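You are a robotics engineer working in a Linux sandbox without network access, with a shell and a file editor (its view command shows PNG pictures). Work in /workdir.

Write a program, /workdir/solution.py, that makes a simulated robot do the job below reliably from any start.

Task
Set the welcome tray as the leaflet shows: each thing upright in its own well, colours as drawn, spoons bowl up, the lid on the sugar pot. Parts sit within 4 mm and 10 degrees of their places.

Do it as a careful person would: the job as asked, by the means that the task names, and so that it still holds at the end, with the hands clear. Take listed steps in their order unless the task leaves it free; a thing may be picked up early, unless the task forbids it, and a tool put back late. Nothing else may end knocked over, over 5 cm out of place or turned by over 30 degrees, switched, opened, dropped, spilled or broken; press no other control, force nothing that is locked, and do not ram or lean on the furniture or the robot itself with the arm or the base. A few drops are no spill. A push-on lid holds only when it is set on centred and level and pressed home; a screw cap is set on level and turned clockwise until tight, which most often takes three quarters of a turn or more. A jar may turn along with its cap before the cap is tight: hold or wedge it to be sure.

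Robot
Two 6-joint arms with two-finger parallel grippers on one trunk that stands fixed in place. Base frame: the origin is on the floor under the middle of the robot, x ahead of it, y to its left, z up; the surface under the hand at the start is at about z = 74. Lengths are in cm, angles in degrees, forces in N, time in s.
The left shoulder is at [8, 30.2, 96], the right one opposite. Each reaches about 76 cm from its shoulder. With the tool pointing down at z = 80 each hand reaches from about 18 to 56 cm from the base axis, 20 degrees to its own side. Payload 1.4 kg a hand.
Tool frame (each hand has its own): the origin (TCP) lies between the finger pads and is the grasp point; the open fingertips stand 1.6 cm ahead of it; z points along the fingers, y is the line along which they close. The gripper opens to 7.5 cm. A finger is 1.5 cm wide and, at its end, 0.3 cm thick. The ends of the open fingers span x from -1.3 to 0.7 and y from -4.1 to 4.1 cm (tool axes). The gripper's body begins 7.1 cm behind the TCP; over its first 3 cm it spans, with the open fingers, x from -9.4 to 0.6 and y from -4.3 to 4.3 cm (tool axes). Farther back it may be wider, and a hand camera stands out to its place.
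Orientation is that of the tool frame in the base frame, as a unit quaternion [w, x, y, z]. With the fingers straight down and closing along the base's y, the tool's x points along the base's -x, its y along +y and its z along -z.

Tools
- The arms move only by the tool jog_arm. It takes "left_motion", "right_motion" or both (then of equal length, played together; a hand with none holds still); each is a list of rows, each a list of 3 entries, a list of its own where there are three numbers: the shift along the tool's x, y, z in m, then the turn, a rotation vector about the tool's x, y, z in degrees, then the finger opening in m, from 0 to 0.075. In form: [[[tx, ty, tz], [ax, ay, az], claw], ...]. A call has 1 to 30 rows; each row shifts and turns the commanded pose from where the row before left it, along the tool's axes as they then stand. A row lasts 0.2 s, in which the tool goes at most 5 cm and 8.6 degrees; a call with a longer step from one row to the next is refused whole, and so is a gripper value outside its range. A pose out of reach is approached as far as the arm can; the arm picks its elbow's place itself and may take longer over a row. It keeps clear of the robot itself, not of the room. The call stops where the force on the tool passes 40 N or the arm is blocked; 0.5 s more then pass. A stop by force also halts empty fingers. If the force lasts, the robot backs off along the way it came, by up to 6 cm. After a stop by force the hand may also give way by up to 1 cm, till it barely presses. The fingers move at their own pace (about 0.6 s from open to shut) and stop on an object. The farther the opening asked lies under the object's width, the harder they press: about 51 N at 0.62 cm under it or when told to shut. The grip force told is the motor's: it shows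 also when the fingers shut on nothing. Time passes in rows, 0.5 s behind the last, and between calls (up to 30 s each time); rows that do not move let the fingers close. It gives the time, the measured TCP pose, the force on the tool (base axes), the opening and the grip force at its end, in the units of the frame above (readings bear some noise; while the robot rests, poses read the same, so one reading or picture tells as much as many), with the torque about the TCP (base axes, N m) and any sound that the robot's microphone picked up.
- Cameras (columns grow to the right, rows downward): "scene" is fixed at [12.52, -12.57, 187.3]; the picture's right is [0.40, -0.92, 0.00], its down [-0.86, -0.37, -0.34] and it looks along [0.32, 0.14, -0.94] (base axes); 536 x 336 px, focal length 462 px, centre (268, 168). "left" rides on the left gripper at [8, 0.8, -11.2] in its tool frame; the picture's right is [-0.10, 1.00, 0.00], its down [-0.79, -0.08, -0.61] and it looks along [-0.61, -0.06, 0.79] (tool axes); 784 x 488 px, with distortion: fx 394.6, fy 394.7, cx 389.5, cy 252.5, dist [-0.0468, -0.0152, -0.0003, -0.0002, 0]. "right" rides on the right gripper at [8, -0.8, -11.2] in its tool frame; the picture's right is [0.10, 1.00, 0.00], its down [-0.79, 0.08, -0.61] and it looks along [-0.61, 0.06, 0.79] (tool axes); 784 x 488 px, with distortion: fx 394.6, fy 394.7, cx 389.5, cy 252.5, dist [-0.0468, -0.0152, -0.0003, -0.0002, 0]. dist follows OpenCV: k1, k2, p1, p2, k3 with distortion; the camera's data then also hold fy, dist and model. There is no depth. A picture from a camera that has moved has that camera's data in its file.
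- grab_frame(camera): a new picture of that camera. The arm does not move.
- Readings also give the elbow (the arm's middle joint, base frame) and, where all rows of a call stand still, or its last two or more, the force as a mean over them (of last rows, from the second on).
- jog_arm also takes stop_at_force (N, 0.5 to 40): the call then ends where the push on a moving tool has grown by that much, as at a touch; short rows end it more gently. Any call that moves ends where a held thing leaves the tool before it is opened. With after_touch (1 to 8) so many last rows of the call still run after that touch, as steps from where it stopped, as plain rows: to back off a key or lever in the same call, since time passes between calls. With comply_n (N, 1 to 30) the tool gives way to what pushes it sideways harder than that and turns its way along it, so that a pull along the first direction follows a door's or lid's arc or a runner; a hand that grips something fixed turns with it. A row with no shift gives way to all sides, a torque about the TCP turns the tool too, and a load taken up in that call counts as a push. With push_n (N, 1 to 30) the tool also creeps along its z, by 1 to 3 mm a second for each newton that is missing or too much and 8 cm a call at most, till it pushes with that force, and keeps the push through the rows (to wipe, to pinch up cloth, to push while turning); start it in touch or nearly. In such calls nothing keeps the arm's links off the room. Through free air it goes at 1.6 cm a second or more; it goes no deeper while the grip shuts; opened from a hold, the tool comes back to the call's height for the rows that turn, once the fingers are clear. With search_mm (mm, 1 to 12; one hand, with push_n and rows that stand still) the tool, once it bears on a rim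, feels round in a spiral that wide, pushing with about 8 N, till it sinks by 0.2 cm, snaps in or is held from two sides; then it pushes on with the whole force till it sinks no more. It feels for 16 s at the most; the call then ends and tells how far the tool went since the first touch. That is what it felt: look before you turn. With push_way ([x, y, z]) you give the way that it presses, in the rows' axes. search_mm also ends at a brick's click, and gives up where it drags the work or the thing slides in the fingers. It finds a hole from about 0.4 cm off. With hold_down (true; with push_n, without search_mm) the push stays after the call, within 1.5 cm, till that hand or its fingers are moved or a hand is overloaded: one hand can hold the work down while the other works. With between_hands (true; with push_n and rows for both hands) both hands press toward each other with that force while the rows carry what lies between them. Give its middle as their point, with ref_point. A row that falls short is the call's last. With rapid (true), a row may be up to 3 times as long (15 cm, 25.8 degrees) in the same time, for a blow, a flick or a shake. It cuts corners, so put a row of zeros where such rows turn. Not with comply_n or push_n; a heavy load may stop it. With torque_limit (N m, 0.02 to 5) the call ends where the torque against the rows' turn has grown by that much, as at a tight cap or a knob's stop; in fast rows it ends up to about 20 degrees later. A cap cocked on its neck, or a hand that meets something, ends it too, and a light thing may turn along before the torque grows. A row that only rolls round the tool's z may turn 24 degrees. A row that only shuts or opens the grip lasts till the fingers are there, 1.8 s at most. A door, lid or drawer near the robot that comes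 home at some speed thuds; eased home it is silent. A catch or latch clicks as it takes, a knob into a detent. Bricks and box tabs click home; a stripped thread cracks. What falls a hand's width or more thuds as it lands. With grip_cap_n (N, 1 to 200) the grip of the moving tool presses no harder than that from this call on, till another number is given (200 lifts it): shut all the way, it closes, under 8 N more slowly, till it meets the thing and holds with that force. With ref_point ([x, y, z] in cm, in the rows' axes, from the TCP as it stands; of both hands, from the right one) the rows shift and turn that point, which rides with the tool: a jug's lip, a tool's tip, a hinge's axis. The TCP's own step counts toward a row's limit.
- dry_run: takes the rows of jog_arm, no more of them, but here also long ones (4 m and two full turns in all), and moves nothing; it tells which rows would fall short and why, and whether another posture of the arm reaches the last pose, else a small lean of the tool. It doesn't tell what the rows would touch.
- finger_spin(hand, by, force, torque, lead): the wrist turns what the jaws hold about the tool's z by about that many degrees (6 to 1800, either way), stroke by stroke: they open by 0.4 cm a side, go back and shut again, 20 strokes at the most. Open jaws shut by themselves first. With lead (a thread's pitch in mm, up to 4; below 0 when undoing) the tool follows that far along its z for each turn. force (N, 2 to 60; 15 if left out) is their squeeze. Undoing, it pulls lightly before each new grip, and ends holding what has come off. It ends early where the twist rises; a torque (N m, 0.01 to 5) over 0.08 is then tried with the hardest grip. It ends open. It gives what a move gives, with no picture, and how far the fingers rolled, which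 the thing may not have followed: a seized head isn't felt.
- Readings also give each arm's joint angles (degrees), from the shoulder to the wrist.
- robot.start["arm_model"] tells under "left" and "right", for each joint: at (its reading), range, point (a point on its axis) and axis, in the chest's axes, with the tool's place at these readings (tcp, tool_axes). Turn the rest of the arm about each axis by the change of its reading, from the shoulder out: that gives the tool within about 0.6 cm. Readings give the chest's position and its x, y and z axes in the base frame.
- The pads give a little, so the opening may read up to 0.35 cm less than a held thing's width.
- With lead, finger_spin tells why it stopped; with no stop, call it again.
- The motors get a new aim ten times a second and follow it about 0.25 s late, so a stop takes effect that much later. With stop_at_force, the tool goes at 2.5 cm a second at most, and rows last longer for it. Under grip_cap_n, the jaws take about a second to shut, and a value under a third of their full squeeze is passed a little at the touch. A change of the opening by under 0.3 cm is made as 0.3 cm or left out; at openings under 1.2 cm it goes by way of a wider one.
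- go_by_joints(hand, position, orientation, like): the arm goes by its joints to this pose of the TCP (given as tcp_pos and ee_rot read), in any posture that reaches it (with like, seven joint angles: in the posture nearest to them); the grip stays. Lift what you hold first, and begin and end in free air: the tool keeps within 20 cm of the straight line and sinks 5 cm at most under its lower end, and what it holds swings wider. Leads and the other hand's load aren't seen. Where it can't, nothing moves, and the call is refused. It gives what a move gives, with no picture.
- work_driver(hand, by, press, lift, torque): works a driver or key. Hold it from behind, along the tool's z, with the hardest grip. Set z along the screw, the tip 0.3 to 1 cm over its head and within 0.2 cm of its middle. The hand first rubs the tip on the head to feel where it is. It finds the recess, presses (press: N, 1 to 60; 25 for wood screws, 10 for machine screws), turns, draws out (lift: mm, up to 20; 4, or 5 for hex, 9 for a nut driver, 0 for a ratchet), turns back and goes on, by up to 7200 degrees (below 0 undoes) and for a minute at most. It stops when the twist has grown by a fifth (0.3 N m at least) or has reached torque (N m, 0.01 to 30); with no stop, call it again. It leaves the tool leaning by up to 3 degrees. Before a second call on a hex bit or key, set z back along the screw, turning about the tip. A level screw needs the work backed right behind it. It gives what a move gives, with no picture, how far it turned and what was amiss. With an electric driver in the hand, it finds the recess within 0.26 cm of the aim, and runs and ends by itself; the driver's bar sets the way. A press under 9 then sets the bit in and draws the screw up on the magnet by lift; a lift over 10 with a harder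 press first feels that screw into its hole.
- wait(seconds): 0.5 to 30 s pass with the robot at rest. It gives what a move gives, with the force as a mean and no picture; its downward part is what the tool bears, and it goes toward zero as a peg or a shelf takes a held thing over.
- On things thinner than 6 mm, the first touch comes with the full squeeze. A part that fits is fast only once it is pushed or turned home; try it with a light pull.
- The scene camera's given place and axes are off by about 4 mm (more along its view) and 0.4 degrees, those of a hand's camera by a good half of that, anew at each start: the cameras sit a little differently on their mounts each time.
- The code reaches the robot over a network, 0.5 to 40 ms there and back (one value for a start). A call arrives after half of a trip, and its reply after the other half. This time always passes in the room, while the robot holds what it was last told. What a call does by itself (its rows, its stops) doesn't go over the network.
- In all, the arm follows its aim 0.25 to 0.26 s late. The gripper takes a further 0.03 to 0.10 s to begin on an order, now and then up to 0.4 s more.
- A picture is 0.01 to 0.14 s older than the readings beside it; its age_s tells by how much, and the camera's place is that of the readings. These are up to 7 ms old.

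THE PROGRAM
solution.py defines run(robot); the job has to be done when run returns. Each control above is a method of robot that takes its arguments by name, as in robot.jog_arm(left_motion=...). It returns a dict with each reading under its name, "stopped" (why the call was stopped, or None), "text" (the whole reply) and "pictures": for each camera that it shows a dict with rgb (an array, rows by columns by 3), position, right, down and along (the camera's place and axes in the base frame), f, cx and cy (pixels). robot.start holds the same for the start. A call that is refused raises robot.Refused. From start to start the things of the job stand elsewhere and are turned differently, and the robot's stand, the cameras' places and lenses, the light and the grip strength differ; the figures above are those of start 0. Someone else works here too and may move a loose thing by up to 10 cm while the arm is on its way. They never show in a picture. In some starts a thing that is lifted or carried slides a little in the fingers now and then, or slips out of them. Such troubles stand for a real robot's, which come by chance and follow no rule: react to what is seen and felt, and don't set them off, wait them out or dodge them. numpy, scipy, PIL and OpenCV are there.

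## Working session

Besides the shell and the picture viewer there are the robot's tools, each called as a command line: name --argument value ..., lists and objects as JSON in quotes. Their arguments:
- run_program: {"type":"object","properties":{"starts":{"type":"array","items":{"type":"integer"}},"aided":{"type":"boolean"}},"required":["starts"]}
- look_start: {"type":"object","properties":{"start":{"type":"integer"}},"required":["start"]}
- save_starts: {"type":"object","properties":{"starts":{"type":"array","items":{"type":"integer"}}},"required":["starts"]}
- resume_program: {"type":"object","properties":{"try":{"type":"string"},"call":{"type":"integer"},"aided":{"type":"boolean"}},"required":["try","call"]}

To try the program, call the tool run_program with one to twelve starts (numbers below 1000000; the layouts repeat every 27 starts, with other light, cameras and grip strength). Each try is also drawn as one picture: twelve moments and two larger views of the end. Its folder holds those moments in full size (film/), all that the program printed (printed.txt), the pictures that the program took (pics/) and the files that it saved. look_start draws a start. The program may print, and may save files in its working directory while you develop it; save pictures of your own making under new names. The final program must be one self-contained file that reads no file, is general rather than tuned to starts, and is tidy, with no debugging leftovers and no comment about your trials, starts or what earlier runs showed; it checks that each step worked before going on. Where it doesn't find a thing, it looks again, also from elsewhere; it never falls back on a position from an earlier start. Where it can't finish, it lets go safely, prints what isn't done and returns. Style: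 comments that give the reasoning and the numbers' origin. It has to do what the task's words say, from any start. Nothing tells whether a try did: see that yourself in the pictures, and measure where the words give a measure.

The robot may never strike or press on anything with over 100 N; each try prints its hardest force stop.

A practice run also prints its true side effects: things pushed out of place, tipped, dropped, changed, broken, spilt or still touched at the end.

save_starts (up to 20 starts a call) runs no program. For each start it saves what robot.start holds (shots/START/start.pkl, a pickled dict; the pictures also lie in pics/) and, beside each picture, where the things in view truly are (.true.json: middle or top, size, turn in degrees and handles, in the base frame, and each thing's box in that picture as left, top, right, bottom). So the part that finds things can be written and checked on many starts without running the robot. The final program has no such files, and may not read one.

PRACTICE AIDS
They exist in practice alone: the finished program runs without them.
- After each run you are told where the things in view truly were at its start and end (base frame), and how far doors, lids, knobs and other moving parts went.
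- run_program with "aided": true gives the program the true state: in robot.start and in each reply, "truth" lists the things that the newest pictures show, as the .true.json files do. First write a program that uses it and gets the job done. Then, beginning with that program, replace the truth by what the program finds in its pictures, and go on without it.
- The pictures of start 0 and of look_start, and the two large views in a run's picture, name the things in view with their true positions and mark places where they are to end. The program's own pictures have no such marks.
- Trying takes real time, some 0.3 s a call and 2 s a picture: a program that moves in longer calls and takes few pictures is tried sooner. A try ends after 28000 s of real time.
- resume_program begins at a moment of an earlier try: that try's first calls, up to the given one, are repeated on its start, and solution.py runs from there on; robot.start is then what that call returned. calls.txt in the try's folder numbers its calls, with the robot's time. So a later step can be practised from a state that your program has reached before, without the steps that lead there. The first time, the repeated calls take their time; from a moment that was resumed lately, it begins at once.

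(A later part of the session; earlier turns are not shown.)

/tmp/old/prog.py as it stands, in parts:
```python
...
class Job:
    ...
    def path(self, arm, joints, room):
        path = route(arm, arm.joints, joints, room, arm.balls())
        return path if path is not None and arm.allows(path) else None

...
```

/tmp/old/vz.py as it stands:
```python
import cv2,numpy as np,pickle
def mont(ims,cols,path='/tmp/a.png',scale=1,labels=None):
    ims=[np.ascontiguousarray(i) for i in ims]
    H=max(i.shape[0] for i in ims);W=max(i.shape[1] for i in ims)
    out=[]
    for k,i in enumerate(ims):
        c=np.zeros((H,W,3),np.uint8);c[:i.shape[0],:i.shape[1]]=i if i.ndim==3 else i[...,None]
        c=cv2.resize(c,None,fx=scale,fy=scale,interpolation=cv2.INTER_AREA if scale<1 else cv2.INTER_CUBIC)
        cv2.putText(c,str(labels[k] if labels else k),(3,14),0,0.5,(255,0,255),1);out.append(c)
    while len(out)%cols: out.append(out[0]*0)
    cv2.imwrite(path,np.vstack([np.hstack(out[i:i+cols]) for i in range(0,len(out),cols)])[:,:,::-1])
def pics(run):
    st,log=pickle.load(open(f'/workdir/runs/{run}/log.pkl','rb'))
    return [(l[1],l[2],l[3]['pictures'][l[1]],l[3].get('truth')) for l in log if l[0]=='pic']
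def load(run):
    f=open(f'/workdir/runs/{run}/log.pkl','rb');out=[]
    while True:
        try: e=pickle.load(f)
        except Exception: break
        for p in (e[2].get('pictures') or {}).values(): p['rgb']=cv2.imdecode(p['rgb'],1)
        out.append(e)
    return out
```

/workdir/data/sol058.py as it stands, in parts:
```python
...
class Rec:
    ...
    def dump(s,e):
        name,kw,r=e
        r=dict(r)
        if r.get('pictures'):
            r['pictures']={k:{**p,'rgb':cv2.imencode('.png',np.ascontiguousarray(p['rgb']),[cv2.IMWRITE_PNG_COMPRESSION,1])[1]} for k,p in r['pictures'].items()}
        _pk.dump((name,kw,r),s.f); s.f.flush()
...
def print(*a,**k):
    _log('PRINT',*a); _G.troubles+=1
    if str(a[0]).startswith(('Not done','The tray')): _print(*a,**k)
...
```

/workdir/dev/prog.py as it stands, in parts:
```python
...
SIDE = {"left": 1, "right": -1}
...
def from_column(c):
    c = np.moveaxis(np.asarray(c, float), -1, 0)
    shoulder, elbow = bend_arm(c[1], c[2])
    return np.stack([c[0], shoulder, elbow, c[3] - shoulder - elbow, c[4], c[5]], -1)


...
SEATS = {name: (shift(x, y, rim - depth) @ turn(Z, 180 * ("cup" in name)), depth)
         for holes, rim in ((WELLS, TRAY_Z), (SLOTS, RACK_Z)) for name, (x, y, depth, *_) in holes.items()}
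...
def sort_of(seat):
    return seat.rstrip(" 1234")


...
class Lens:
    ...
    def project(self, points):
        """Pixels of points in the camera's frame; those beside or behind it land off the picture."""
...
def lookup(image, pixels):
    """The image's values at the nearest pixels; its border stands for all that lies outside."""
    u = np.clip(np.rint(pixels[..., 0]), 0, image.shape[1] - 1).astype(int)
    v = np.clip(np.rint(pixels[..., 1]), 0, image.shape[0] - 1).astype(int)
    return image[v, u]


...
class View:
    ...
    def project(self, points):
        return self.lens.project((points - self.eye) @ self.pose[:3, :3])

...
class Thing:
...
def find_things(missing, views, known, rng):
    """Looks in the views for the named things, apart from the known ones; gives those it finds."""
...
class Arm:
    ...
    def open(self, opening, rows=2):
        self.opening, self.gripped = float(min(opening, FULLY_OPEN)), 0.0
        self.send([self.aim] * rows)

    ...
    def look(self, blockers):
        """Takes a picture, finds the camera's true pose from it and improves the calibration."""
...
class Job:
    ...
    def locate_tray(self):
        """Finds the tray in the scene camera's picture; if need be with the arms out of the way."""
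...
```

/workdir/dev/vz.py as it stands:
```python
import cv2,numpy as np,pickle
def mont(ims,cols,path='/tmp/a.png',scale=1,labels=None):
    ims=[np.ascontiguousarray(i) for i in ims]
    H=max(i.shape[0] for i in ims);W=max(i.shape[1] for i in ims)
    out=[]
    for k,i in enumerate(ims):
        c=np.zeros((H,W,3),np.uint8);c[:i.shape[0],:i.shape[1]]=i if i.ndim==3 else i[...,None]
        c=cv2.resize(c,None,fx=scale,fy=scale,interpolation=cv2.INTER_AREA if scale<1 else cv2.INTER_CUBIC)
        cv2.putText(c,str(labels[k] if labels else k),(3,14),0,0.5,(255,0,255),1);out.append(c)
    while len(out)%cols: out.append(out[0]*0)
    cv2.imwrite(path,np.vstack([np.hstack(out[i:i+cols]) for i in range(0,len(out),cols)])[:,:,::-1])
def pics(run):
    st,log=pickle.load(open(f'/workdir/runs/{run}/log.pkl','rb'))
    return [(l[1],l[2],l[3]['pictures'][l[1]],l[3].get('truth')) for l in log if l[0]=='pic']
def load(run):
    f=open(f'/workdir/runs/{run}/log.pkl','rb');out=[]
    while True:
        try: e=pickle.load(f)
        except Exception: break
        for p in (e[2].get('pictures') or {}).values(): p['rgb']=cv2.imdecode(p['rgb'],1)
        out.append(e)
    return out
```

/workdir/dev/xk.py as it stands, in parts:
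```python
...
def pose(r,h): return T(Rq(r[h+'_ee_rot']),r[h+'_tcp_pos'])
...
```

```bash
cd /workdir; cat runs/060_start106/pics/006_right.json; echo; cat src/50_arm.py
```

```text
{"position": [44.92, -11.49, 114.48], "right": [-0.3077, -0.8785, -0.3655], "down": [-0.9341, 0.2058, 0.2917], "along": [-0.181, 0.4312, -0.884], "f": 394.6, "cx": 389.5, "cy": 252.5, "fy": 394.7, "dist": [-0.0468, -0.0152, -0.0003, -0.0002, 0], "model": "radial", "age_s": 0.032}


# ------------------------------------------------------------------------------------- an arm

class Calibration:
    """Kalman filter for how an arm's true pose differs from what its motors read."""

    # Standard deviations beforehand, sized to the errors of some millimetres and 2 to 6 degrees.
    OFFSET, SAG, PLAY, FOOT, MOUNT, DRIFT = (slice(*s) for s in ((0, 6), (6, 12), (12, 18), (18, 24), (24, 30), (30, 36)))
    SIGMA = np.r_[1.2, 0.8, 0.8, 2.0, 2.0, 2.5,         # zero of each joint
                  0.01, 0.1, 0.1, 0.25, 0.25, 0.1,      # sag, in degrees per N m of the arm's weight
                  [0.07] * 6,                           # backlash
                  0.8, 0.8, 0.4, 0.5, 0.6, 0.6,         # the arm's foot against the tray
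                  [0.25] * 3, [0.25] * 3,               # the camera on the hand
                  [0.04] * 3, [0.07] * 3]               # the rest, which changes with the posture

    def __init__(self, foot):
        self.nominal_foot = foot
        self.state = np.zeros(len(self.SIGMA))
        self.doubt = np.diag(self.SIGMA ** 2)
        self.sightings = 0

    @property
    def foot(self):
        return nudge(self.nominal_foot, self.state[self.FOOT])

    @property
    def mount_error(self):
        return nudge(np.eye(4), self.state[self.MOUNT])

    @staticmethod
    def axes(frames):
        return np.stack([f[..., :3, k] for f, k in zip(frames, (2, 1, 1, 1, 2, 0))], -2)

    def weight_torques(self, frames):
        """Of the links' rough masses (kg) on each joint, in N m."""
        joints = np.stack([f[..., :3, 3] for f in frames[:6]], -2)
        hand = frames[5][..., :3, 3] + 6 * frames[5][..., :3, 0]
        loads = (((joints[..., 1, :] + joints[..., 2, :]) / 2, 1.5, 2), ((joints[..., 2, :] + joints[..., 3, :]) / 2, 1.0, 3),
                 (joints[..., 4, :], 0.5, 4), (hand, 1.0, 6))
        moment = sum(np.cross(at[..., None, :] - joints, -0.0981 * mass * Z) * (np.arange(6) < borne_by)[:, None]
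                     for at, mass, borne_by in loads)
        return (moment * self.axes(frames)).sum(-1)

    def joint_error(self, q, play=0.0):
        s = self.state
        return s[self.OFFSET] + s[self.SAG] * self.weight_torques(forward(q)) + s[self.PLAY] * play

    def predict(self, q, play, mount):
        """The camera's pose at the joint readings q, and its derivative by the state."""
        frames = [self.foot @ f for f in forward(q + self.joint_error(q, play))]
        tool = frames[6]
        camera = nudge(tool @ self.mount_error @ mount, self.state[self.DRIFT])
        eye = camera[:3, 3]
        joints = np.array([np.r_[np.cross(axis, eye - f[:3, 3]) * np.radians(1), axis]
                           for f, axis in zip(frames, self.axes(frames))]).T
        return camera, np.hstack([joints, joints * self.weight_torques(frames), joints * play, lever(eye - self.foot[:3, 3]),
                                  lever(eye - tool[:3, 3]) @ np.kron(np.eye(2), tool[:3, :3]), np.eye(6)])

    def moved(self, by):
        """What was learnt about the drift fades over some 30 degrees of joint travel."""
        keep = np.ones(len(self.state))
        keep[self.DRIFT] = np.exp(-np.linalg.norm(by) / 30)
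        self.state *= keep
        self.doubt = self.doubt * np.outer(keep, keep) + np.diag(self.SIGMA ** 2 * (1 - keep ** 2))

    def learn(self, slope, step, information):
        """Takes in a fit that moved the camera by `step` from the prediction."""
        # No picture is trusted beyond 0.2 mm and 0.04 degrees; the first ones less, as the
        # derivatives are still taken some degrees away from the truth.
        floor = spread(0.02, 0.04) * (100 if self.sightings < 2 else 1)
        before = slope @ self.doubt @ slope.T
        pull = (information + inv(before)) @ step
        gain = self.doubt @ slope.T @ inv(np.eye(6) + information @ (before + floor))
        self.state = self.state + gain @ pull
        self.doubt = self.doubt - gain @ information @ slope @ self.doubt
        self.doubt = (self.doubt + self.doubt.T) / 2
        self.sightings += 1


# Friction leaves each joint about so many degrees short of its aim.
LAG = np.array([0.06, 0.33, 0.1, 0.14, 0.16, 0.08])


class Arm:
    """One arm.  `joints`, `tool` and all targets are true values; only `read` and `aim` are the motors'."""

    def __init__(self, robot, name, base):
        self.robot, self.name = robot, name
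        self.foot_in_base = shift(6, 30 * SIDE[name], 96)
        self.calibration = Calibration(base @ self.foot_in_base)
        self.play = np.zeros(6)
        self.reply = robot.start
        self.read = self.aim = self.to_joints(self.reading())
        self.dragged = self.aim             # where friction alone would have left the joints
        self.width = self.opening = min(robot.start[name + "_width"], FULLY_OPEN)
        picture = robot.start["pictures"][name]
        self.lens = Lens(picture)
        self.given_mount = inv(self.reading()) @ camera_pose(picture)
        self.mount = self.given_mount       # the camera's true pose on the fingers' frame
        self.mat_rgb = None
        self.load = None                    # the thing in the hand
        self.hold = None                    # its pose in the tool's frame
        self.gripped = 0.0                  # the opening at which it is held; 0 once it has slipped out
        self.parked = False
        self.other = None                   # the other arm

    def reading(self):
        w, x, y, z = self.reply[self.name + "_ee_rot"]
        m = shift(*self.reply[self.name + "_tcp_pos"])
        m[:3, :3] = Rotation.from_quat([x, y, z, w]).as_matrix()
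        return m

    def to_joints(self, tool_in_base):
        return inverse(inv(self.foot_in_base) @ tool_in_base)

    def note(self, read):
        """Takes a new joint reading.  Backlash changes sides within 0.3 degrees of travel."""
        if np.isfinite(read).all():
            self.play = np.clip(self.play + (read - self.read) / 0.3, -1, 1)
            self.calibration.moved(read - self.read)
            self.read = read

    @property
    def base(self):
        """The pose of the robot's base, midway between where the two arms' calibrations put it."""
        own, other = (arm.calibration.foot @ inv(arm.foot_in_base) for arm in (self, self.other))
        return nudge(own, between(own, other) / 2)

    @property
    def flange(self):
        """From the end of the kinematic chain to the fingers' frame."""
        return self.calibration.mount_error @ self.given_mount @ inv(self.mount)

    @property
    def tool(self):
        return self.calibration.predict(self.read, self.play, self.given_mount)[0] @ inv(self.mount)

    @property
    def joints(self):
        return self.read + self.calibration.joint_error(self.read, self.play)

    def pose_at(self, q):
        return self.calibration.foot @ forward(q)[6] @ self.flange

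    def solve(self, tools):
        return inverse(inv(self.calibration.foot) @ tools @ inv(self.flange))

    @property
    def stops(self):
        """The joints' lowest and highest angles; the true ones and the readings both have to keep within the ranges."""
        offset = self.calibration.state[Calibration.OFFSET]
        return JOINT_LOW + np.maximum(offset, 0), JOINT_HIGH + np.minimum(offset, 0)

    def slack(self, q):
        """Degrees to the nearest joint stop; -inf beyond reach."""
        low, high = self.stops
        return np.nan_to_num(np.minimum(q - low, high - q).min(-1), nan=-np.inf)

    def within_reach(self, column):
        """Joint angles for column coordinates; the wrist is drawn in and tilted where it has to be."""
        low, high = self.stops
        column, reach = np.array(column), np.hypot(*to_column(low + 1)[1:3])
        column[..., 1] = np.minimum(column[..., 1], np.sqrt(np.maximum(reach ** 2 - column[..., 2] ** 2, 0)))
        q = from_column(column)
        q[..., 3] = np.clip(q[..., 3], low[3] + 1, high[3] - 1)
        return q

    def raised(self, q, by):
        return self.within_reach(to_column(q) + (0, 0, by, 0, 0, 0))

    def for_motors(self, q):
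        return q - self.calibration.joint_error(q, self.play)

    def rows(self, aims):
        tools = forward(np.vstack([self.aim, aims]))[6]
        steps = inv(tools[:-1]) @ tools[1:]
        spins = Rotation.from_matrix(steps[:, :3, :3]).as_rotvec(degrees=True)
        return {self.name + "_motion": [[(s[:3, 3] / 100).tolist(), r.tolist(), self.opening / 100]
                                        for s, r in zip(steps, spins)]}

    def send(self, aims, **options):
        """Plays motor aims, one a row; raises Trouble if the arm was stopped or has lost its load."""
        self.parked, aims = False, np.array(aims)
        for _ in range(12):
            try:
                self.reply = self.robot.jog_arm(**self.rows(aims[:30]), **options)
            except self.robot.Refused as refusal:
                raise Trouble(f"the {self.name} arm refuses: {refusal}") from refusal
            self.width, stopped = self.reply[self.name + "_width"], self.reply["stopped"] or ""
            self.dragged = functools.reduce(lambda q, aim: np.clip(q, aim - LAG, aim + LAG), aims[:30], self.read)
            self.note(self.to_joints(self.reading()))
            self.aim = self.read if stopped else aims[:30][-1]
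            # The robot also says so when a thing only shifts, as the card does when it snaps into line.
            gone = "left the tool" in stopped
            least = 0.04 if self.gripped < 1 else self.gripped - 0.6 if gone else 0.3
            if self.gripped and self.width < least:
                self.gripped = 0.0
                raise Trouble(f"the {self.load.name} slipped out of the fingers")
            if gone:
                aims = self.paced(aims[np.linalg.norm(aims - self.read, axis=1).argmin():], 1.0)
            elif stopped:
                raise Trouble(f"the {self.name} arm {stopped}")
            elif not len(aims := aims[30:]):
                return
        raise Trouble(f"the {self.name} arm keeps stopping")

    def trim(self, most):
        """After a move through free air, half of the miss is put down to sag and drift, which last."""
        miss = np.clip(between(*forward([self.dragged, self.read])[6]), -most, most)
        aim = inverse(nudge(forward(self.aim)[6], miss - np.clip(miss / 2, -0.25, 0.25)))
        self.aim = aim if np.isfinite(aim).all() else self.aim

    def paced(self, aims, pace):
        """Rows along a dense path of motor aims, of `pace` cm or 7.5 degrees at most.

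        They start gently and end more gently still, so that the soft arm comes to rest without swinging.
        """
        aims = np.vstack([self.aim, aims])
        tools = forward(aims)[6]
        steps = inv(tools[:-1]) @ tools[1:]
        spin = np.degrees(Rotation.from_matrix(steps[:, :3, :3]).magnitude())
        time = np.r_[0, np.cumsum(np.maximum(np.linalg.norm(steps[:, :3, 3], axis=1) / pace, spin / 7.5) + 1e-6)]
        for count in itertools.count(2):
            k = np.arange(count)
            ticks = np.cumsum(np.minimum(np.minimum((k + 1) / 2.5, ((count - k) / 3.5) ** 1.5), 1))
            if ticks[-1] >= time[-1]:
                ticks = np.r_[ticks / ticks[-1], 1] * time[-1]
                return np.stack([np.interp(ticks, time, column) for column in aims.T], 1)

    def follow(self, path, pace=4.0):
        """Travels along a dense path of joint angles."""
        self.send(self.paced(self.for_motors(path), pace))
        # Sag explains a centimetre; beyond that the controller has held the arm back, or it leans on something.
        if np.linalg.norm(forward(self.aim)[6][:3, 3] - forward(self.read)[6][:3, 3]) > 2:
            if "out of reach" not in self.reply["text"]:
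                self.relax()
            self.aim = self.read
            raise Trouble(f"the {self.name} arm fell short")
        self.trim(np.inf)

    def rise(self, by):
        self.follow(np.linspace(self.joints, self.raised(self.joints, by), 8), 2.0)

    def travel_to(self, poses):
        """By how much the motors have to turn for the tool to go from where it is to these poses."""
        path = self.solve(np.array([self.tool, *poses]))
        if self.slack(path[1:]).min() < -4 or not np.isfinite(path).all():
            raise Trouble(f"the {self.name} arm does not reach there")
        return self.for_motors(path[1:]) - self.for_motors(path[0])

    def glide(self, target, pace=1.2, touching=False):
        """Moves the tool straight to a pose near by, leading each joint by its lag.

        Against something in the way it presses with about 0.5 N for each millimetre left to go.
        """
        here, times = self.tool, np.linspace(0, 1, 7)[1:]
        path = self.read + self.travel_to([nudge(here, t * between(here, target)) for t in times])
        lead = LAG * np.clip((path[-1] - self.read) / 0.05, -1, 1)
        push = self.aim - np.clip(self.aim, self.read - LAG, self.read + LAG)
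        self.send(self.paced(path + lead + np.outer(1 - times, push), pace))
        if not touching:
            self.trim(0.5)

    def stir(self, radius):
        """Circles about the present aim, so that a thing pressed on a rim finds the opening."""
        angles = np.radians(np.arange(0, 481, 40))
        radii = radius * np.minimum(np.minimum(angles, angles[::-1]) / 1.2, 1)
        self.send(self.aim + self.travel_to(shift(radii * np.cos(angles), radii * np.sin(angles)) @ self.tool))

    def relax(self):
        """Takes off whatever push the arm exerts; friction keeps it where it is."""
        self.send(self.paced([self.read], 1.0))

    def open(self, opening, rows=2):
        self.opening, self.gripped = float(min(opening, FULLY_OPEN)), 0.0
        self.send([self.aim] * rows)

    def shut(self, force):
        self.opening = 0.0
        self.send([self.aim] * 4, grip_cap_n=force)

    def allows(self, path):
        """Whether the controller, which keeps the arm off the robot itself, would follow this path."""
        aims = self.paced(self.for_motors(path), 2.5)
        aims = aims[np.unique(np.linspace(0, len(aims) - 1, 30).round().astype(int))]
        try:
            return "fall short" not in self.robot.dry_run(**self.rows(aims))["text"]
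        except self.robot.Refused:
            return False

    def off_platform(self, q, balls):
        """The room between the hand and the foot plate as the controller sees it, which goes by the readings."""
        points = apply(self.foot_in_base @ forward(self.for_motors(q))[6], balls[..., :3])
        return ((abs(points) - (PLATFORM[0][1], PLATFORM[1][1], PLATFORM[2])).max(-1) - balls[..., 3]).min(-1)

    def balls(self):
        """Balls that cover the hand and what it holds."""
        balls = hand_balls(max(self.width, self.opening))
        if self.load:
            points = apply(self.hold, self.load.kind.bumpers)
            balls = np.vstack([balls, np.c_[points, np.zeros(len(points))]])
        return balls

    def body(self, q):
        """The centres, in the tray's frame, and the radii of balls that cover the arm and its load in postures."""
        joints = [(self.calibration.foot @ frame)[..., :3, 3] for frame in forward(q)[1:5]]
        links = [np.linspace(a, b, 7, axis=-2) for a, b in zip(joints, joints[1:])]
        hand = self.balls()
        return np.concatenate([*links, apply(self.pose_at(q), hand[:, :3])], -2), np.r_[[5.0] * 21, hand[:, 3] + 0.6]

    def bulk(self, q):
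        """Those balls (x, y, z, radius) in one posture that hide more than the fingers do."""
        centres, radii = self.body(q)
        return np.c_[centres, radii][radii > 0.6]

    def apart(self, postures, others):
        """For each posture the least gap to the other arm in any of its postures."""
        (centres, radii), (far, sizes) = self.body(postures), self.other.body(others)
        return np.array([(cdist(own, far.reshape(-1, 3)) - radii[:, None] - np.tile(sizes, len(others))).min() for own in centres])

    def fingers(self):
        """The fingers as blockers."""
        tool = self.tool
        return [(Solid(corners), tool, 0.08) for corners in finger_pieces(self.width)]

    def look(self, blockers):
        """Takes a picture, finds the camera's true pose from it and improves the calibration."""
        picture = self.robot.grab_frame(camera=self.name)["pictures"][self.name]
        self.note(self.to_joints(camera_pose(picture) @ inv(self.given_mount)))
        cal, other = self.calibration, self.other
        guess, slope = cal.predict(self.read, self.play, self.given_mount)
        view = View(picture, guess)
        view.read, view.play = self.read, self.play
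        view.with_fingers = self.lens.free_mask(self.mount) & view.past_plate(self.base) & view.beside(
            (ball[:3] + ball[3] * SIGHTS[::5], 0) for ball in other.bulk(other.joints))
        view.free = view.with_fingers & self.lens.free_mask(self.mount, self.width) & view.beside(
            (apply(other.tool, corners), 0.2) for corners in finger_pieces(other.width))
        blockers = blockers + [(solid, arm.tool @ arm.hold, 0.4) for arm in (self, other) if arm.load for solid in arm.load.kind.solids]
        unsure = np.sqrt(np.trace((slope @ cal.doubt @ slope.T)[3:, 3:]))
        best, to_beat = None, 0
        # Should the picture fit badly, the arm may have been bent by a touch, or the mat been pushed. Half of
        # the edges fit even if the pose is off along the others, so a wider search may still gain much.
        for tries, wider, pushed, least, gain, enough in ((60 if unsure > 2 else 8 if unsure > 0.6 else 1, 1, 0, 20, 1, 0.72),
                                                          (12, 8, 0, 40, 1.15, 0.6), (40, 2, 1.2, 90, 1.35, 0)):
            doubt = cal.doubt.copy()
            doubt[cal.FOOT, cal.FOOT] += spread((pushed, pushed, 0), (0, 0, pushed))
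            information, count, share = align(view, guess, wider * slope @ doubt @ slope.T, blockers, tries)
            # While the arm is uncalibrated, only a wide view of the wells rules out a false fit.
            if share > 0.5 and count > max(120 if unsure > 2 else least, gain * to_beat):
                best, to_beat = (doubt, between(guess, view.pose), information), count
            if best and share > enough:
                break
        if best:
            cal.doubt, step, information = best
            cal.learn(slope, step, information)
        view.pose = cal.predict(self.read, self.play, self.given_mount)[0]
        self.mat_rgb = view.classify(self.mat_rgb)
        return view

    def realign(self, view, blockers):
        """Sets the pose of an earlier view anew, with all that has been learnt since."""
        cal = copy.deepcopy(self.calibration)
        cal.moved(np.inf)
        guess, slope = cal.predict(view.read, view.play, self.given_mount)
        if align(view, guess, slope @ cal.doubt @ slope.T, blockers)[2] < 0.5:
            view.pose = guess
        self.mat_rgb = view.classify(self.mat_rgb)

    def find_fingers(self, views):
        """Fits the camera's place on the hand to the open fingers, which alone stay sharp in the views' mean."""
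        mean = copy.copy(views[0])
        mean.rgb = np.mean([view.rgb for view in views], 0, dtype=np.float32)
        mean.free, mean.pose = self.lens.free_mask(), self.given_mount.copy()
        parts = []
        for side in (1, -1):
            corners = (FINGER_OUTLINE + self.width / 2 * Y) * (1, side, 1)
            for a, b, count in zip(corners, corners[1:], (14, 8, 3, 2, 10, 16)):
                parts += [(a + (b - a) * (k + 0.5) / count, side * unit(b - a)) for k in range(count)]
        points, along = np.array(parts).transpose(1, 0, 2)
        outward = unit(np.cross(along, points - mean.eye))
        outward *= np.sign(outward[25, 2])          # point 25 is on a fingertip's end
        for span in narrowing(14) + [2.5] * 2:
            found, across, weight = mean.edges(points, along, outward, span, lambda c, *_: -c.sum(-1) / 1.7)
            miss, slope = mean.linearise(points, mean.eye, found, across)
            slope, w, firm = slope[:, :3], robust(miss, weight, span), np.eye(3) / 0.25 ** 2
            pull = slope.T * w @ miss + firm @ (self.given_mount[:3, 3] - mean.eye)
            mean.pose[:3, 3] += np.linalg.solve(slope.T * w @ slope + firm, pull)
        self.mount = mean.pose


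def route(arm, start, end, room, balls, margin=1.5):
    """A dense path of joint angles between two postures that keeps clear of the room and the other arm, or None.

    The lowest path is preferred, since a thing that slips out of the fingers then falls least.  But
    a load may sag by 1 cm and slide by 1.5 unnoticed, so it gets that much more room where it can.
    """
    a, b = to_column(start), to_column(end)
    ends = arm.pose_at(np.array([start, end]))
    clear = np.minimum(room.clearance(ends, balls), margin) - 0.1
    detours = (0, 0), (2, 0), (4, 0), (6, 0), (8, 0), (11, 0), (8, 6), (12, 6), (15, 10), (18, 14), (-np.inf, 0)
    for droop, (rise, pull_in) in itertools.product((2.5, 0) if arm.load else (0,), detours):
        first, last = a.copy(), b.copy()
        first[2], last[2] = np.maximum((a[2], b[2]), max(a[2], b[2]) + rise)
        t = np.linspace(0, 1, 36)[:, None]
        across = first + (last - first) * t - pull_in * np.sin(np.pi * t) * (0, 1, 0, 0, 0, 0)
        up, down = (np.linspace(*pair, 2 + int(abs(pair[0][2] - pair[1][2]))) for pair in ((a, first), (last, b)))
        path = arm.within_reach(np.vstack([up, across, down]))
        path[0], path[-1] = start, end
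        if arm.slack(path[2:-2]).min() < min(0, *arm.slack(path[[0, -1]])) or not np.isfinite(path).all():
            continue
        # Near its ends a path may be as tight as they are.
        poses = arm.pose_at(path)
        aside = np.linalg.norm(poses[:, None, :2, 3] - ends[:, :2, 3], axis=-1) + abs(path[:, None, 5] - path[[0, -1], 5]) / 10
        aside = np.maximum(aside - 0.3, 0)
        poses = shift(z=-np.minimum(aside.min(1), droop)) @ poses
        if (room.clearance(poses, balls) >= np.minimum((clear + 0.5 * aside).min(1), margin)).all():
            # The controller keeps the links apart, but not the fingers and the cameras.
            gaps = arm.apart(path, arm.other.joints[None])
            if gaps.min() > min(gaps[0] - 0.3, margin):
                return path
    return None
```

```bash
cd /workdir; cat src/55_plan.py; sed -n 1,110p src/20_world.py
```

```text
# ------------------------------------------------------------------------------------ planning

# The tool's angle from a thing's axis; when it is positive, the camera's side is the lower one.
# Only -35 and 55 to 62 clear the table both while a thing lies and once it stands.
LEANS = (-150, -120, -105, -90, -75, -60, -35, -28, -15, 0, 12, 24, 36, 46, 55, 62, 75, 90, 105, 120, 150)
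GRIP = [("tool", float, (4, 4)), ("width", float), ("span", float), ("cost", float)]
PAD = np.array([-0.2, 0, 0.6])   # the middle of the part of the pads that grips
TAKE, RELEASE = 1.0, 0.6         # by how much the fingers have to open beyond a thing's width, at least
CARD_PINCH = 9.8                 # the fingertips pinch the top 1.4 cm of the card, about this height
SLANT = 0.6                      # the sine of the steepest line along which the fingers may close


def grips(headings, width, heights, leans=LEANS, asides=(0,), depths=(PAD[2],), span=None, cost=0.0):
    """Tool poses in a thing's frame; of each list of places the first is the best.

    The pads hold the thing `width` apart, at the tool's z `depths`; on the way they pass its `span`.
    """
    return np.array([(shift(z=height) @ turn(Z, heading) @ shift(aside) @ turn(Y, 180 - lean) @ shift(-PAD[0], 0, -depth),
                      width, span or width, cost + 0.6 * i + 0.5 * abs(aside) + k)
                     for heading, lean, aside, (i, height), (k, depth)
                     in itertools.product(headings, leans, asides, enumerate(heights), enumerate(depths))], GRIP)


def carton_grips(depth, width, heights):
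    return np.r_[grips([0], width, heights, depths=(0.6, 1.1)),
                 grips([90], depth, heights, asides=(0, width / 4, -width / 4))]


def endwise_grips(length, asides):
    """Grips on a carton's top and bottom, for when it lies crosswise where only a slanting hand reaches."""
    crosswise = grips([0, 180], length, asides, leans=np.arange(0, 180, 15), depths=(0.6, 1.1), cost=3)
    crosswise["tool"] = shift(z=length / 2) @ turn(X, 90) @ crosswise["tool"]
    return crosswise


GRIPS = {
    **{name: np.r_[carton_grips(2.2, 4.6, (4.6, 5.4, 3.4)), endwise_grips(6.4, (0, 1, -1))] for name in KINDS if "tea" in name},
    "shortbread": carton_grips(1.6, 3.0, (5.6, 6.5, 4.0)),
    "milk": np.r_[grips([0], 4.2, (4.9, 4.0)), grips([0], 2.85, [8.55], cost=3)],
    "card": grips([90, 270], 0.2, [CARD_PINCH + 0.3], leans=(-15, 0, 12), span=1.0),
    **{name: grips([0], 4.0, (3.3, 3.8, 2.5), depths=(0.6, 1.1)) for name in KINDS if "jam" in name},
    "pot": grips([0], 5.2, (3.0, 3.4)),
    "lid": grips([0], 1.3, [2.3], depths=[1.05]),
    "spoon": grips([0, 180], 2.1, [9.0]),
    **{name: grips([0], 3.4, (2.7, 2.2, 1.7, 1.2), depths=(0.6, 1.1), span=3.6) for name in KINDS if "capsule" in name},
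    "cup": grips(np.arange(0, 360, 15), 5.7, (4.4, 3.4)),
}


def way_up(tools, up=Z):
    """The steepest direction in which the fingers can leave a thing."""
    closing = tools[..., :3, 1]
    return unit(up - closing * (closing @ up)[..., None])


@functools.lru_cache(maxsize=None)
def usable_grips(name, up):
    """Which grips the open hand can take from above, if `up` is that direction in the thing's frame."""
    kind, tools, up = KINDS[name], GRIPS[name]["tool"], unit(np.array(up))
    usable = (tools[:, :3, 2] @ up < -0.2) & (abs(tools[:, :3, 1] @ up) < SLANT)
    balls = hand_balls(GRIPS[name]["span"][usable] + TAKE)
    centres, way = apply(tools[usable], balls[..., :3]), way_up(tools[usable], up)
    depth = np.full(centres.shape[:2], -np.inf)
    for height in (0, 0.7, 1.5, 2.5, 4, 6, 8):
        points = centres + height * way[:, None]
        near = np.linalg.norm(points - kind.middle, axis=-1) < kind.size + balls[..., 3] + 0.3
        for solid in kind.solids:
            depth[near] = np.maximum(depth[near], solid.depth(points[near]))
    usable[usable] = (depth + balls[..., 3]).max(1, initial=-1) < -0.15
    return usable


def equivalents(kind, poses):
    """The poses spun about the thing's own axis in all ways that look the same."""
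    return (poses[..., None, :, :] @ turn(Z, np.linspace(0, 360, kind.symmetry or 24, endpoint=False))).reshape(-1, 4, 4)


def askew(seat, tilt, lean=0.0):
    """The pose that the card would have in line with fingers of that tilt, while it has that lean in its slot.

    The card is held by its faces, and with the tool upright the slots are often out of reach.
    So the tool tilts away from the robot, and the card stands askew between the fingers.
    """
    return SEATS[seat][0] @ turn(Y, -lean) @ shift(z=CARD_PINCH) @ turn(Y, lean - tilt) @ shift(z=-CARD_PINCH)


def tilt_of(tool):
    """By how much the fingers point away from the robot."""
    return 90 - angle_between(tool[:3, 2], X)


def swung(tool, angle):
    """The tool turned away from the robot about the wrist; a degree is 0.4 cm at the fingers and 0.6 at the card's foot."""
    wrist = apply(tool, -(HAND + WRIST) * Z)
    return shift(*wrist) @ turn(Y, -angle) @ shift(*-wrist) @ tool


def on_free_spots(kind, attitudes, room):
    """The attitudes set down on the freest spots of the mat."""
    points = grid(*[np.arange(low + 2.5, high - 2.4, 1.0) for low, high in MAT], [85.0])
    walls = Obstacles([(*p[:6], 100) for p in room.prisms if p[6] > MAT_Z])
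    merit = walls.distance(points) - 0.002 * abs(points[:, 1]) + 0.002 * points[:, 0]
    places = []
    for _ in range(20 if attitudes else 0):
        spot = points[merit.argmax()]
        merit[np.linalg.norm(points - spot, axis=1) < 6] = -np.inf
        poses = lowered(kind, shift(*spot) @ np.array(attitudes) @ shift(*-kind.middle))
        plans = apply(poses, kind.bumpers) * (1, 1, 0) + (0, 0, 85)
        places += list(poses[(walls.distance(plans).min(1) > 0.9) & inside(plans, MAT, -0.5).all(1)])
    return places


def headings(pose):
    """A pose's attitude, turned about the vertical in steps of 30 degrees."""
    return list(turn(Z, np.arange(0, 360, 30)) @ shift(*-pose[:3, 3]) @ pose)


def resting_places(thing, room):
    """Where a thing may wait for another grip: upright if it can stand, as it is, and halfway between."""
    kind = thing.kind
    attitudes = headings(np.eye(4))[:12 // (kind.symmetry or 12) * kind.stands]
    if thing.pose[2, 2] < 0.7:
        attitudes += headings(levelled(kind, thing.pose)[0])
    if thing.pose[2, 2] < -0.7:
        attitudes += headings(kind.rests[1])
    return on_free_spots(kind, attitudes, room)


def rate(arm, tools, openings, room, fussy, margin=1.0):
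    """Joint angles and costs of tool poses; `fussy` weighs the lean, which spoils the camera's view.

    A pose needs 1.5 degrees to the joints' stops and 1.7 mm of room, times the `margin`.
    """
    joints = arm.solve(tools)
    slack = arm.slack(joints)
    i = np.nonzero(slack > 1.5 * margin)[0]
    slack[i] = np.minimum(slack[i], arm.slack(arm.solve(shift(z=3) @ tools[i])) + 2)
    i = np.nonzero(slack > 1.5 * margin)[0]
    cost = np.full(len(tools), np.inf)
    for part in np.array_split(i, 1 + len(i) // 3000):
        balls = hand_balls(openings[part])
        # The controller keeps about 0.7 cm from the foot plate.
        gap = np.minimum(room.clearance(tools[part], balls), arm.off_platform(joints[part], balls) - 0.7).clip(max=1.5)
        lean = np.degrees(np.arctan2(-tools[part, 2, 0], -tools[part, 2, 2]))
        awkward = fussy[part] * (np.maximum(abs(lean - 10) - 15, 0) / 12) ** 2 + 8 * tools[part, 2, 1] ** 2
        cost[part] = np.where(gap > 0.17 * margin, 1.2 / np.maximum(gap, 0.1) - 0.8 + 12 / (slack[part] + 1) + awkward, np.inf)
    return joints, cost


class Plan:
    """The cheapest chain of moves that brings a thing to one of its goals.

    A place is a set of equivalent poses: where the thing is, its goal, or a resting place.  The
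    table lists which arm can hold it at which pose with which grip; a move joins two rows that
    share arm and grip.
    """
    START, GOAL = 0, 1
    MOVE = 10.0                   # the cost of one more move, against that of tight or awkward ones
    ROW = [("arm", int), ("pose", int), ("grip", int), ("joints", float, 6), ("cost", float)]

    def __init__(self, thing, goals, seat, arms, room, tried):
        """The `goals` are poses, in that `seat` if any; rows like those already `tried` cost more."""
        self.thing, self.arms, self.room, self.tried, self.grips = thing, arms, room, tried, GRIPS[thing.name]
        self.seats = {self.START: thing.seat, self.GOAL: seat}
        places = [[(thing.pose, 0.0)], [(pose, 0.0) for pose in goals]] + [[(pose, 0.0)] for pose in resting_places(thing, room)]
        for k, name in self.seats.items():
            if name and thing.name == "card":
                places[k] = [(askew(name, tilt), tilt / (1 + 4 * k)) for tilt in range(12 * k, 37, 1 + k)]
        entries = [(same, k, price) for k, place in enumerate(places) for pose, price in place
                   for same in equivalents(thing.kind, pose)]
        self.poses, self.place, self.price = (np.array(column) for column in zip(*entries))
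        self.fussy = np.where(self.place == self.GOAL, 1.0, 0.6)
        self.table = self.rows(self.place <= self.GOAL)
        self.searched = False
        self.solve()

    def rows(self, which):
        usable = np.zeros((len(self.poses), len(self.grips)), bool)
        for k in np.nonzero(which)[0]:
            usable[k] = usable_grips(self.thing.name, tuple((self.poses[k, 2, :3] * 25).round() + 0.0))
        pose, grip = np.nonzero(usable)
        tools = self.poses[pose] @ self.grips["tool"][grip]
        openings = self.grips["span"][grip] + np.where(self.place[pose] == self.GOAL, RELEASE, TAKE)
        tables = []
        for k, arm in enumerate(self.arms):
            joints, cost = rate(arm, tools, openings, self.room, self.fussy[pose])
            table = np.zeros(len(pose), self.ROW)
            table["arm"], table["pose"], table["grip"] = k, pose, grip
            table["joints"], table["cost"] = joints, cost + self.price[pose]
            tables.append(table[np.isfinite(cost)])
        table = np.concatenate(tables)
        for row in self.tried:
            table["cost"][self.like(table, row)] += 6
        return table

    @staticmethod
    def like(table, row):
        return (table["arm"] == row["arm"]) & (abs(table["joints"] - row["joints"]).max(1, initial=0) < 8)

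    def solve(self):
        """Finds the cost to go from each place; resting places count only if there's no easy direct move."""
        t = self.table
        place = self.place[t["pose"]]
        self.to_go = np.full(self.place.max() + 1, np.inf)
        self.to_go[self.GOAL] = 0
        for _ in range(5):
            self.arrive = np.where(place == self.START, np.inf, t["cost"] + self.to_go[place])
            finish = np.full((len(self.arms), len(self.grips)), np.inf)
            np.minimum.at(finish, (t["arm"], t["grip"]), self.arrive)
            self.leave = self.MOVE + t["cost"] + self.grips["cost"][t["grip"]] + finish[t["arm"], t["grip"]]
            np.minimum.at(self.to_go, place, self.leave)
        self.cost = self.to_go[self.START]
        if self.cost > 2 * self.MOVE + 2 and not self.searched:
            self.searched = True
            self.table = np.r_[t, self.rows(self.place > self.GOAL)]
            self.solve()

    def first_move(self):
        """The table's rows for taking the thing and for setting it down."""
        t = self.table
        take = t[np.where(self.place[t["pose"]] == self.START, self.leave, np.inf).argmin()]
        return take, t[np.where((t["arm"] == take["arm"]) & (t["grip"] == take["grip"]), self.arrive, np.inf).argmin()]

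    def forbid(self, row):
        """Strikes out a row that proved impossible, and all with nearly the same posture."""
        self.table = self.table[~self.like(self.table, row)]
        self.solve()

    def targets(self, arm, opening, room):
        """Where to set the thing down as it really lies in the hand: pose, joint angles and place, best first."""
        # Setting it down anywhere, or back where it was, or however it hangs, is better than letting it fall.
        anyhow = on_free_spots(self.thing.kind, headings(arm.tool @ arm.hold), room)
        poses, place = np.array([*self.poses, *anyhow]), np.r_[self.place, np.full(len(anyhow), -1)]
        price = np.r_[self.price + np.minimum(self.to_go, 100)[self.place] + 100 * (self.place == self.START), np.full(len(anyhow), 1000)]
        # If the fingertips touch down first, the thing may drop the last millimetres.
        tools = shift(z=0.25) @ poses @ inv(arm.hold)
        joints, cost = rate(arm, tools, np.full(len(tools), opening), room, np.r_[self.fussy, np.zeros(len(anyhow))], 0.1)
        cost += price
        cost[(tools[:, 2, 2] > -0.1) | (abs(tools[:, 2, 1]) > SLANT)] = np.inf
        return [(poses[k], joints[k], place[k]) for k in np.argsort(cost)[:np.isfinite(cost).sum()]]


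# ------------------------------------------------------------------------- the fixed furniture
# All of it is measured from pictures, in the tray's frame.

TABLE_Z, MAT_Z, TRAY_Z, RACK_Z = 74.0, 75.2, 77.4, 77.2
TRAY = ((-11.3, 11.3), (-18.0, 18.0))
MAT = ((-21.1, 11.0), (-42.9, 42.9))
RACK = ((7.4, 11.0), (-42.0, -20.5))
TABLE = ((-25.5, 14.0), (-57.0, 57.0))               # the part of it where things may lie
FURNITURE = [block(*TRAY, (MAT_Z, TRAY_Z)), block(*MAT, (TABLE_Z, MAT_Z)), block(*RACK, (MAT_Z, RACK_Z))]
CLOTHS = ((14.0, 40.0), (-60.0, -2.0), 79.5)         # the duster and the shirts behind the mat
LEAFLET = np.array([0.866, 0.0, -0.5, 25.3])         # it leans back by 30 degrees and stands behind this plane
LEAFLET_SPAN = (-3.0, 48.0)
PLATFORM = ((-9.0, 15.6), (-42.0, 42.0), 85.2)       # the arms' common foot plate, in the base frame
PLATE = block(*PLATFORM[:2], (80, PLATFORM[2]))

# The wells in the leaflet's order: x, y, depth, then the radius, or half the length along x and along y.
WELLS = {
    "blue tea": (6.05, 14.2, 1.6, 1.2, 2.4), "green tea": (6.05, 8.4, 1.6, 1.2, 2.4), "yellow tea": (6.05, 2.6, 1.6, 1.2, 2.4),
    "shortbread 1": (6.05, -3.6, 1.6, 0.9, 1.6), "shortbread 2": (6.05, -8.0, 1.6, 0.9, 1.6), "milk": (6.05, -14.2, 1.6, 2.2),
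    "card": (10.25, 2.0, 1.6, 0.16, 4.6),
    "red jam": (-0.75, 14.2, 1.4, 2.1), "orange jam": (-0.75, 8.0, 1.4, 2.1), "purple jam": (-0.75, 1.8, 1.4, 2.1),
    "pot": (-0.15, -5.4, 1.2, 2.7), "spoon 1": (-0.55, -11.4, 1.8, 0.2, 0.48), "spoon 2": (-0.55, -15.4, 1.8, 0.2, 0.48),
    "gold capsule 1": (-7.55, 15.2, 1.2, 1.63), "teal capsule 1": (-7.55, 10.2, 1.2, 1.63),
    "gold capsule 2": (-7.55, 5.2, 1.2, 1.63), "teal capsule 2": (-7.55, 0.2, 1.2, 1.63),
    "cup 1": (-7.35, -5.8, 1.2, 2.92), "cup 2": (-7.35, -14.0, 1.2, 2.92),
}
# The rack's slots, in which the spoons and the card stand at first.
SLOTS = {"spoon 3": (9.27, -22.75, 1.6, 0.2, 0.48), "spoon 4": (9.27, -27.55, 1.6, 0.2, 0.48), "card 2": (9.07, -36.75, 1.6, 0.16, 4.6)}
STEPS = [step for well in WELLS for step in ((well, "lid") if well == "pot" else (well,))]

# Where a thing stands when it is seated, and how deep below the rim.  The cups' handles point to
# the robot.  The lid's plug reaches 0.7 cm into the pot, which is 4 cm high.
SEATS = {name: (shift(x, y, rim - depth) @ turn(Z, 180 * ("cup" in name)), depth)
         for holes, rim in ((WELLS, TRAY_Z), (SLOTS, RACK_Z)) for name, (x, y, depth, *_) in holes.items()}
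SEATS["lid"] = (SEATS["pot"][0] @ shift(z=4.0 - 0.7), 0.7)


def sort_of(seat):
    return seat.rstrip(" 1234")


def inside(points, area, margin=0.0):
    (x0, x1), (y0, y1) = area[:2]
    x, y = points[..., 0], points[..., 1]
    return (x > x0 - margin) & (x < x1 + margin) & (y > y0 - margin) & (y < y1 + margin)


def height_maps():
    """The furniture's height for each millimetre of the table: with the holes closed, and open.

    The holes are made 2.5 mm wider all round, so that a roughly known thing still sinks in.
    """
    xs, ys = (np.arange(low + 0.05, high, 0.1) for low, high in TABLE)
    points = grid(xs, ys).reshape(len(xs), len(ys), 2)
    tops = np.select([inside(points, TRAY), inside(points, RACK), inside(points, MAT)], [TRAY_Z, RACK_Z, MAT_Z], TABLE_Z)
    floors = tops.copy()
    for x, y, depth, *size in [*WELLS.values(), *SLOTS.values()]:
        off = abs(points - (x, y))
        floors[((off - size).max(-1) if len(size) == 2 else np.linalg.norm(off, axis=-1) - size[0]) < 0.25] -= depth
    return tops, floors


TOPS, FLOORS = height_maps()


def ground_height(points, heights=FLOORS):
    i, j = (np.clip((points[..., k] - TABLE[k][0]) * 10, 0, heights.shape[k] - 1).astype(int) for k in (0, 1))
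    return heights[i, j]


def landmark_edges():
    """Points on the wells' rims and the furniture's outlines.

    A row holds the point, the outward direction, how the colour changes going inward, and when
    the point is on the outline: 0 always, 1 if its side faces the camera, -1 if it faces away.
    """
    # A change of hue alone is not mistaken for the edge of a shadow.
    darker, redder = unit(np.array([[-1.0, -1, -1], [1, -0.2, -0.8]]))
    rows = []

    def sides(xs, ys, heights, changes, pitch):
        corners = np.array([(xs[0], ys[0]), (xs[0], ys[1]), (xs[1], ys[1]), (xs[1], ys[0]), (xs[0], ys[0])])
        for a, b, outward, change in zip(corners, corners[1:], (-X, Y, X, -Y), changes):
            count = int(np.ceil(np.linalg.norm(b - a) / pitch))
            for t, (z, when) in itertools.product((np.arange(count) + 0.5) / count, heights):
                if change is not None:
                    rows.append(np.r_[a + (b - a) * t, z, outward, change, when])

    for x, y, _, *size in WELLS.values():
        if len(size) == 1:
            for a in np.linspace(0, 2 * np.pi, 28, endpoint=False):
                outward = np.array([np.cos(a), np.sin(a), 0])
                rows.append(np.r_[(x, y, TRAY_Z) + size[0] * outward, outward, darker, 0])
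        else:
            sides((x - size[0], x + size[0]), (y - size[1], y + size[1]), [(TRAY_Z, 0)], [darker] * 4, 0.6)
    sides(*TRAY, [(TRAY_Z, -1), (MAT_Z + 0.15, 1)], [redder, redder, darker, redder], 0.8)      # its shadow hides the foot
    sides(*MAT, [(MAT_Z, -1), (TABLE_Z, 1)], [-redder] * 4, 1.0)
    sides(*RACK, [(RACK_Z, -1), (MAT_Z + 0.15, 1)], [redder, redder, None, None], 1.0)
    return np.array(rows)


LANDMARKS = landmark_edges()


# ------------------------------------------------------------------------------------ the hand
# A finger as the cameras show it: at each z of the tool, the x of its back edge and its
# thickness.  Its front edge is straight.
```

```bash
cd /workdir/dev; cat > off.py <<'E'
# offline replay of a tidy run's pictures
import json,glob,os,sys,numpy as np,cv2,pickle
sys.path.insert(0,'/workdir/dev')
import prog as P
from scipy.spatial.transform import Rotation
np.set_printoptions(precision=2,suppress=True,linewidth=200)
def pic(f):
    p=json.load(open(f[:-4]+'.json')); p['rgb']=np.ascontiguousarray(cv2.imread(f)[...,::-1]); return p
def replay(run,upto=10**9,only=None):
    d=f'/workdir/runs/{run}/pics/'
    fs=sorted(glob.glob(d+'*.png'),key=lambda f:int(os.path.basename(f).split('_')[0]))
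    s=pickle.load(open('/workdir/runs/058_start24/log.pkl','rb'))[2]
    mounts={}
    s['pictures']={k:{**v,'rgb':cv2.imdecode(v['rgb'],1)} for k,v in s['pictures'].items()}
    class R:
        start=s; Refused=KeyError; next=None
        def grab_frame(self,camera): return {'pictures':{camera:self.next}}
    r=R(); J=P.Job(r)
    s['pictures']['scene']=pic(d+'000_scene.png')
    J.locate_tray()
    for a in J.arms:
        a.lens=P.Lens(pic(d+f'000_{a.name}.png'))
    views=[]
    for f in fs:
        n,name=os.path.basename(f)[:-4].split('_'); n=int(n)
        if n==0 or name=='scene' or n>upto or (only and not only(n)): continue
        a=J.arms[name=='left']; o=a.other
        o.read=P.from_column([50,27,27,80,0,0])*(P.SIDE[o.name],1,1,1,1,1)
        r.next=pic(f); v=a.look(P.FIXED); v.n=n; v.name=name; views.append(v)
    return J,views
E
cat > /tmp/t.py <<'E'
from off import *
import vz
J,views=replay('060_start106',only=lambda n:n<90 or n>1330)
print([v.n for v in views])
pickle.dump((views,J.arms[0].base),open('/tmp/v106.pk','wb'))
print(J.arms[0].base)
E
export OMP_NUM_THREADS=1; PYTHONPATH=.:$PYTHONPATH python /tmp/t.py
```

```text
[6, 10, 13, 17, 20, 24, 28, 31, 35, 38, 42, 45, 49, 56, 61, 64, 68, 71, 75, 78, 82, 85, 89, 1331, 1334, 1337, 1340, 1343, 1346, 1349, 1354, 1357, 1360, 1363, 1366, 1369, 1372, 1376, 1379, 1385, 1388, 1392, 1396, 1400, 1404, 1407, 1410, 1413, 1418, 1421, 1424, 1427, 1430, 1433, 1436, 1439, 1443, 1448, 1451, 1454, 1457]
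[[  1.    -0.01  -0.02 -40.5 ]
 [  0.01   1.     0.     2.23]
 [  0.02  -0.     1.    -0.22]
 [  0.     0.     0.     1.  ]]
```

```bash
cd /workdir/dev; cat > /tmp/t.py <<'E'
from off import *
import vz
views,base=pickle.load(open('/tmp/v106.pk','rb'))
rng=np.random.default_rng(0)
known=[P.Thing(P.sort_of(s),P.SEATS[s][0],s) for s in P.STEPS if s!='lid']
for name,vs in (('survey',[v for v in views if v.n<90]),('a',[v for v in views if 1330<v.n<1392]),('b',[v for v in views if 1392<=v.n<1445])):
    f=P.find_things(['lid']+['pot']*(name=='survey'),vs,known*(name!='survey'),rng)
    print(name,[(t.name,t.centre,t.pose[2,2],t.share,t.colour) for t in f])
spot=np.array([1.5,-33,76])
ims=[];lab=[]
for v in views:
    px=v.project(spot[None])[0]
    if 20<px[0]<760 and 20<px[1]<470 and P.lookup(v.free,px[None])[0]:
        s=int(6*395/np.linalg.norm(v.eye-spot))
        im=cv2.getRectSubPix(v.rgb,(2*s,2*s),tuple(map(float,px)))
        ims.append(cv2.resize(im,(240,240)));lab.append(v.n)
vz.mont(ims,6,labels=lab)
E
export OMP_NUM_THREADS=1; PYTHONPATH=.:$PYTHONPATH python /tmp/t.py
```

```text
survey [('pot', array([-18.96, -24.71,  77.22]), np.float64(0.9999994451615749), np.float32(0.68380195), np.float64(0.4914466805681204)), ('lid', array([ 7.45, 41.56, 77.49]), np.float64(-0.3275825142795114), np.float32(0.46837544), np.float64(0.19553831088025247))]
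a []
b []
```

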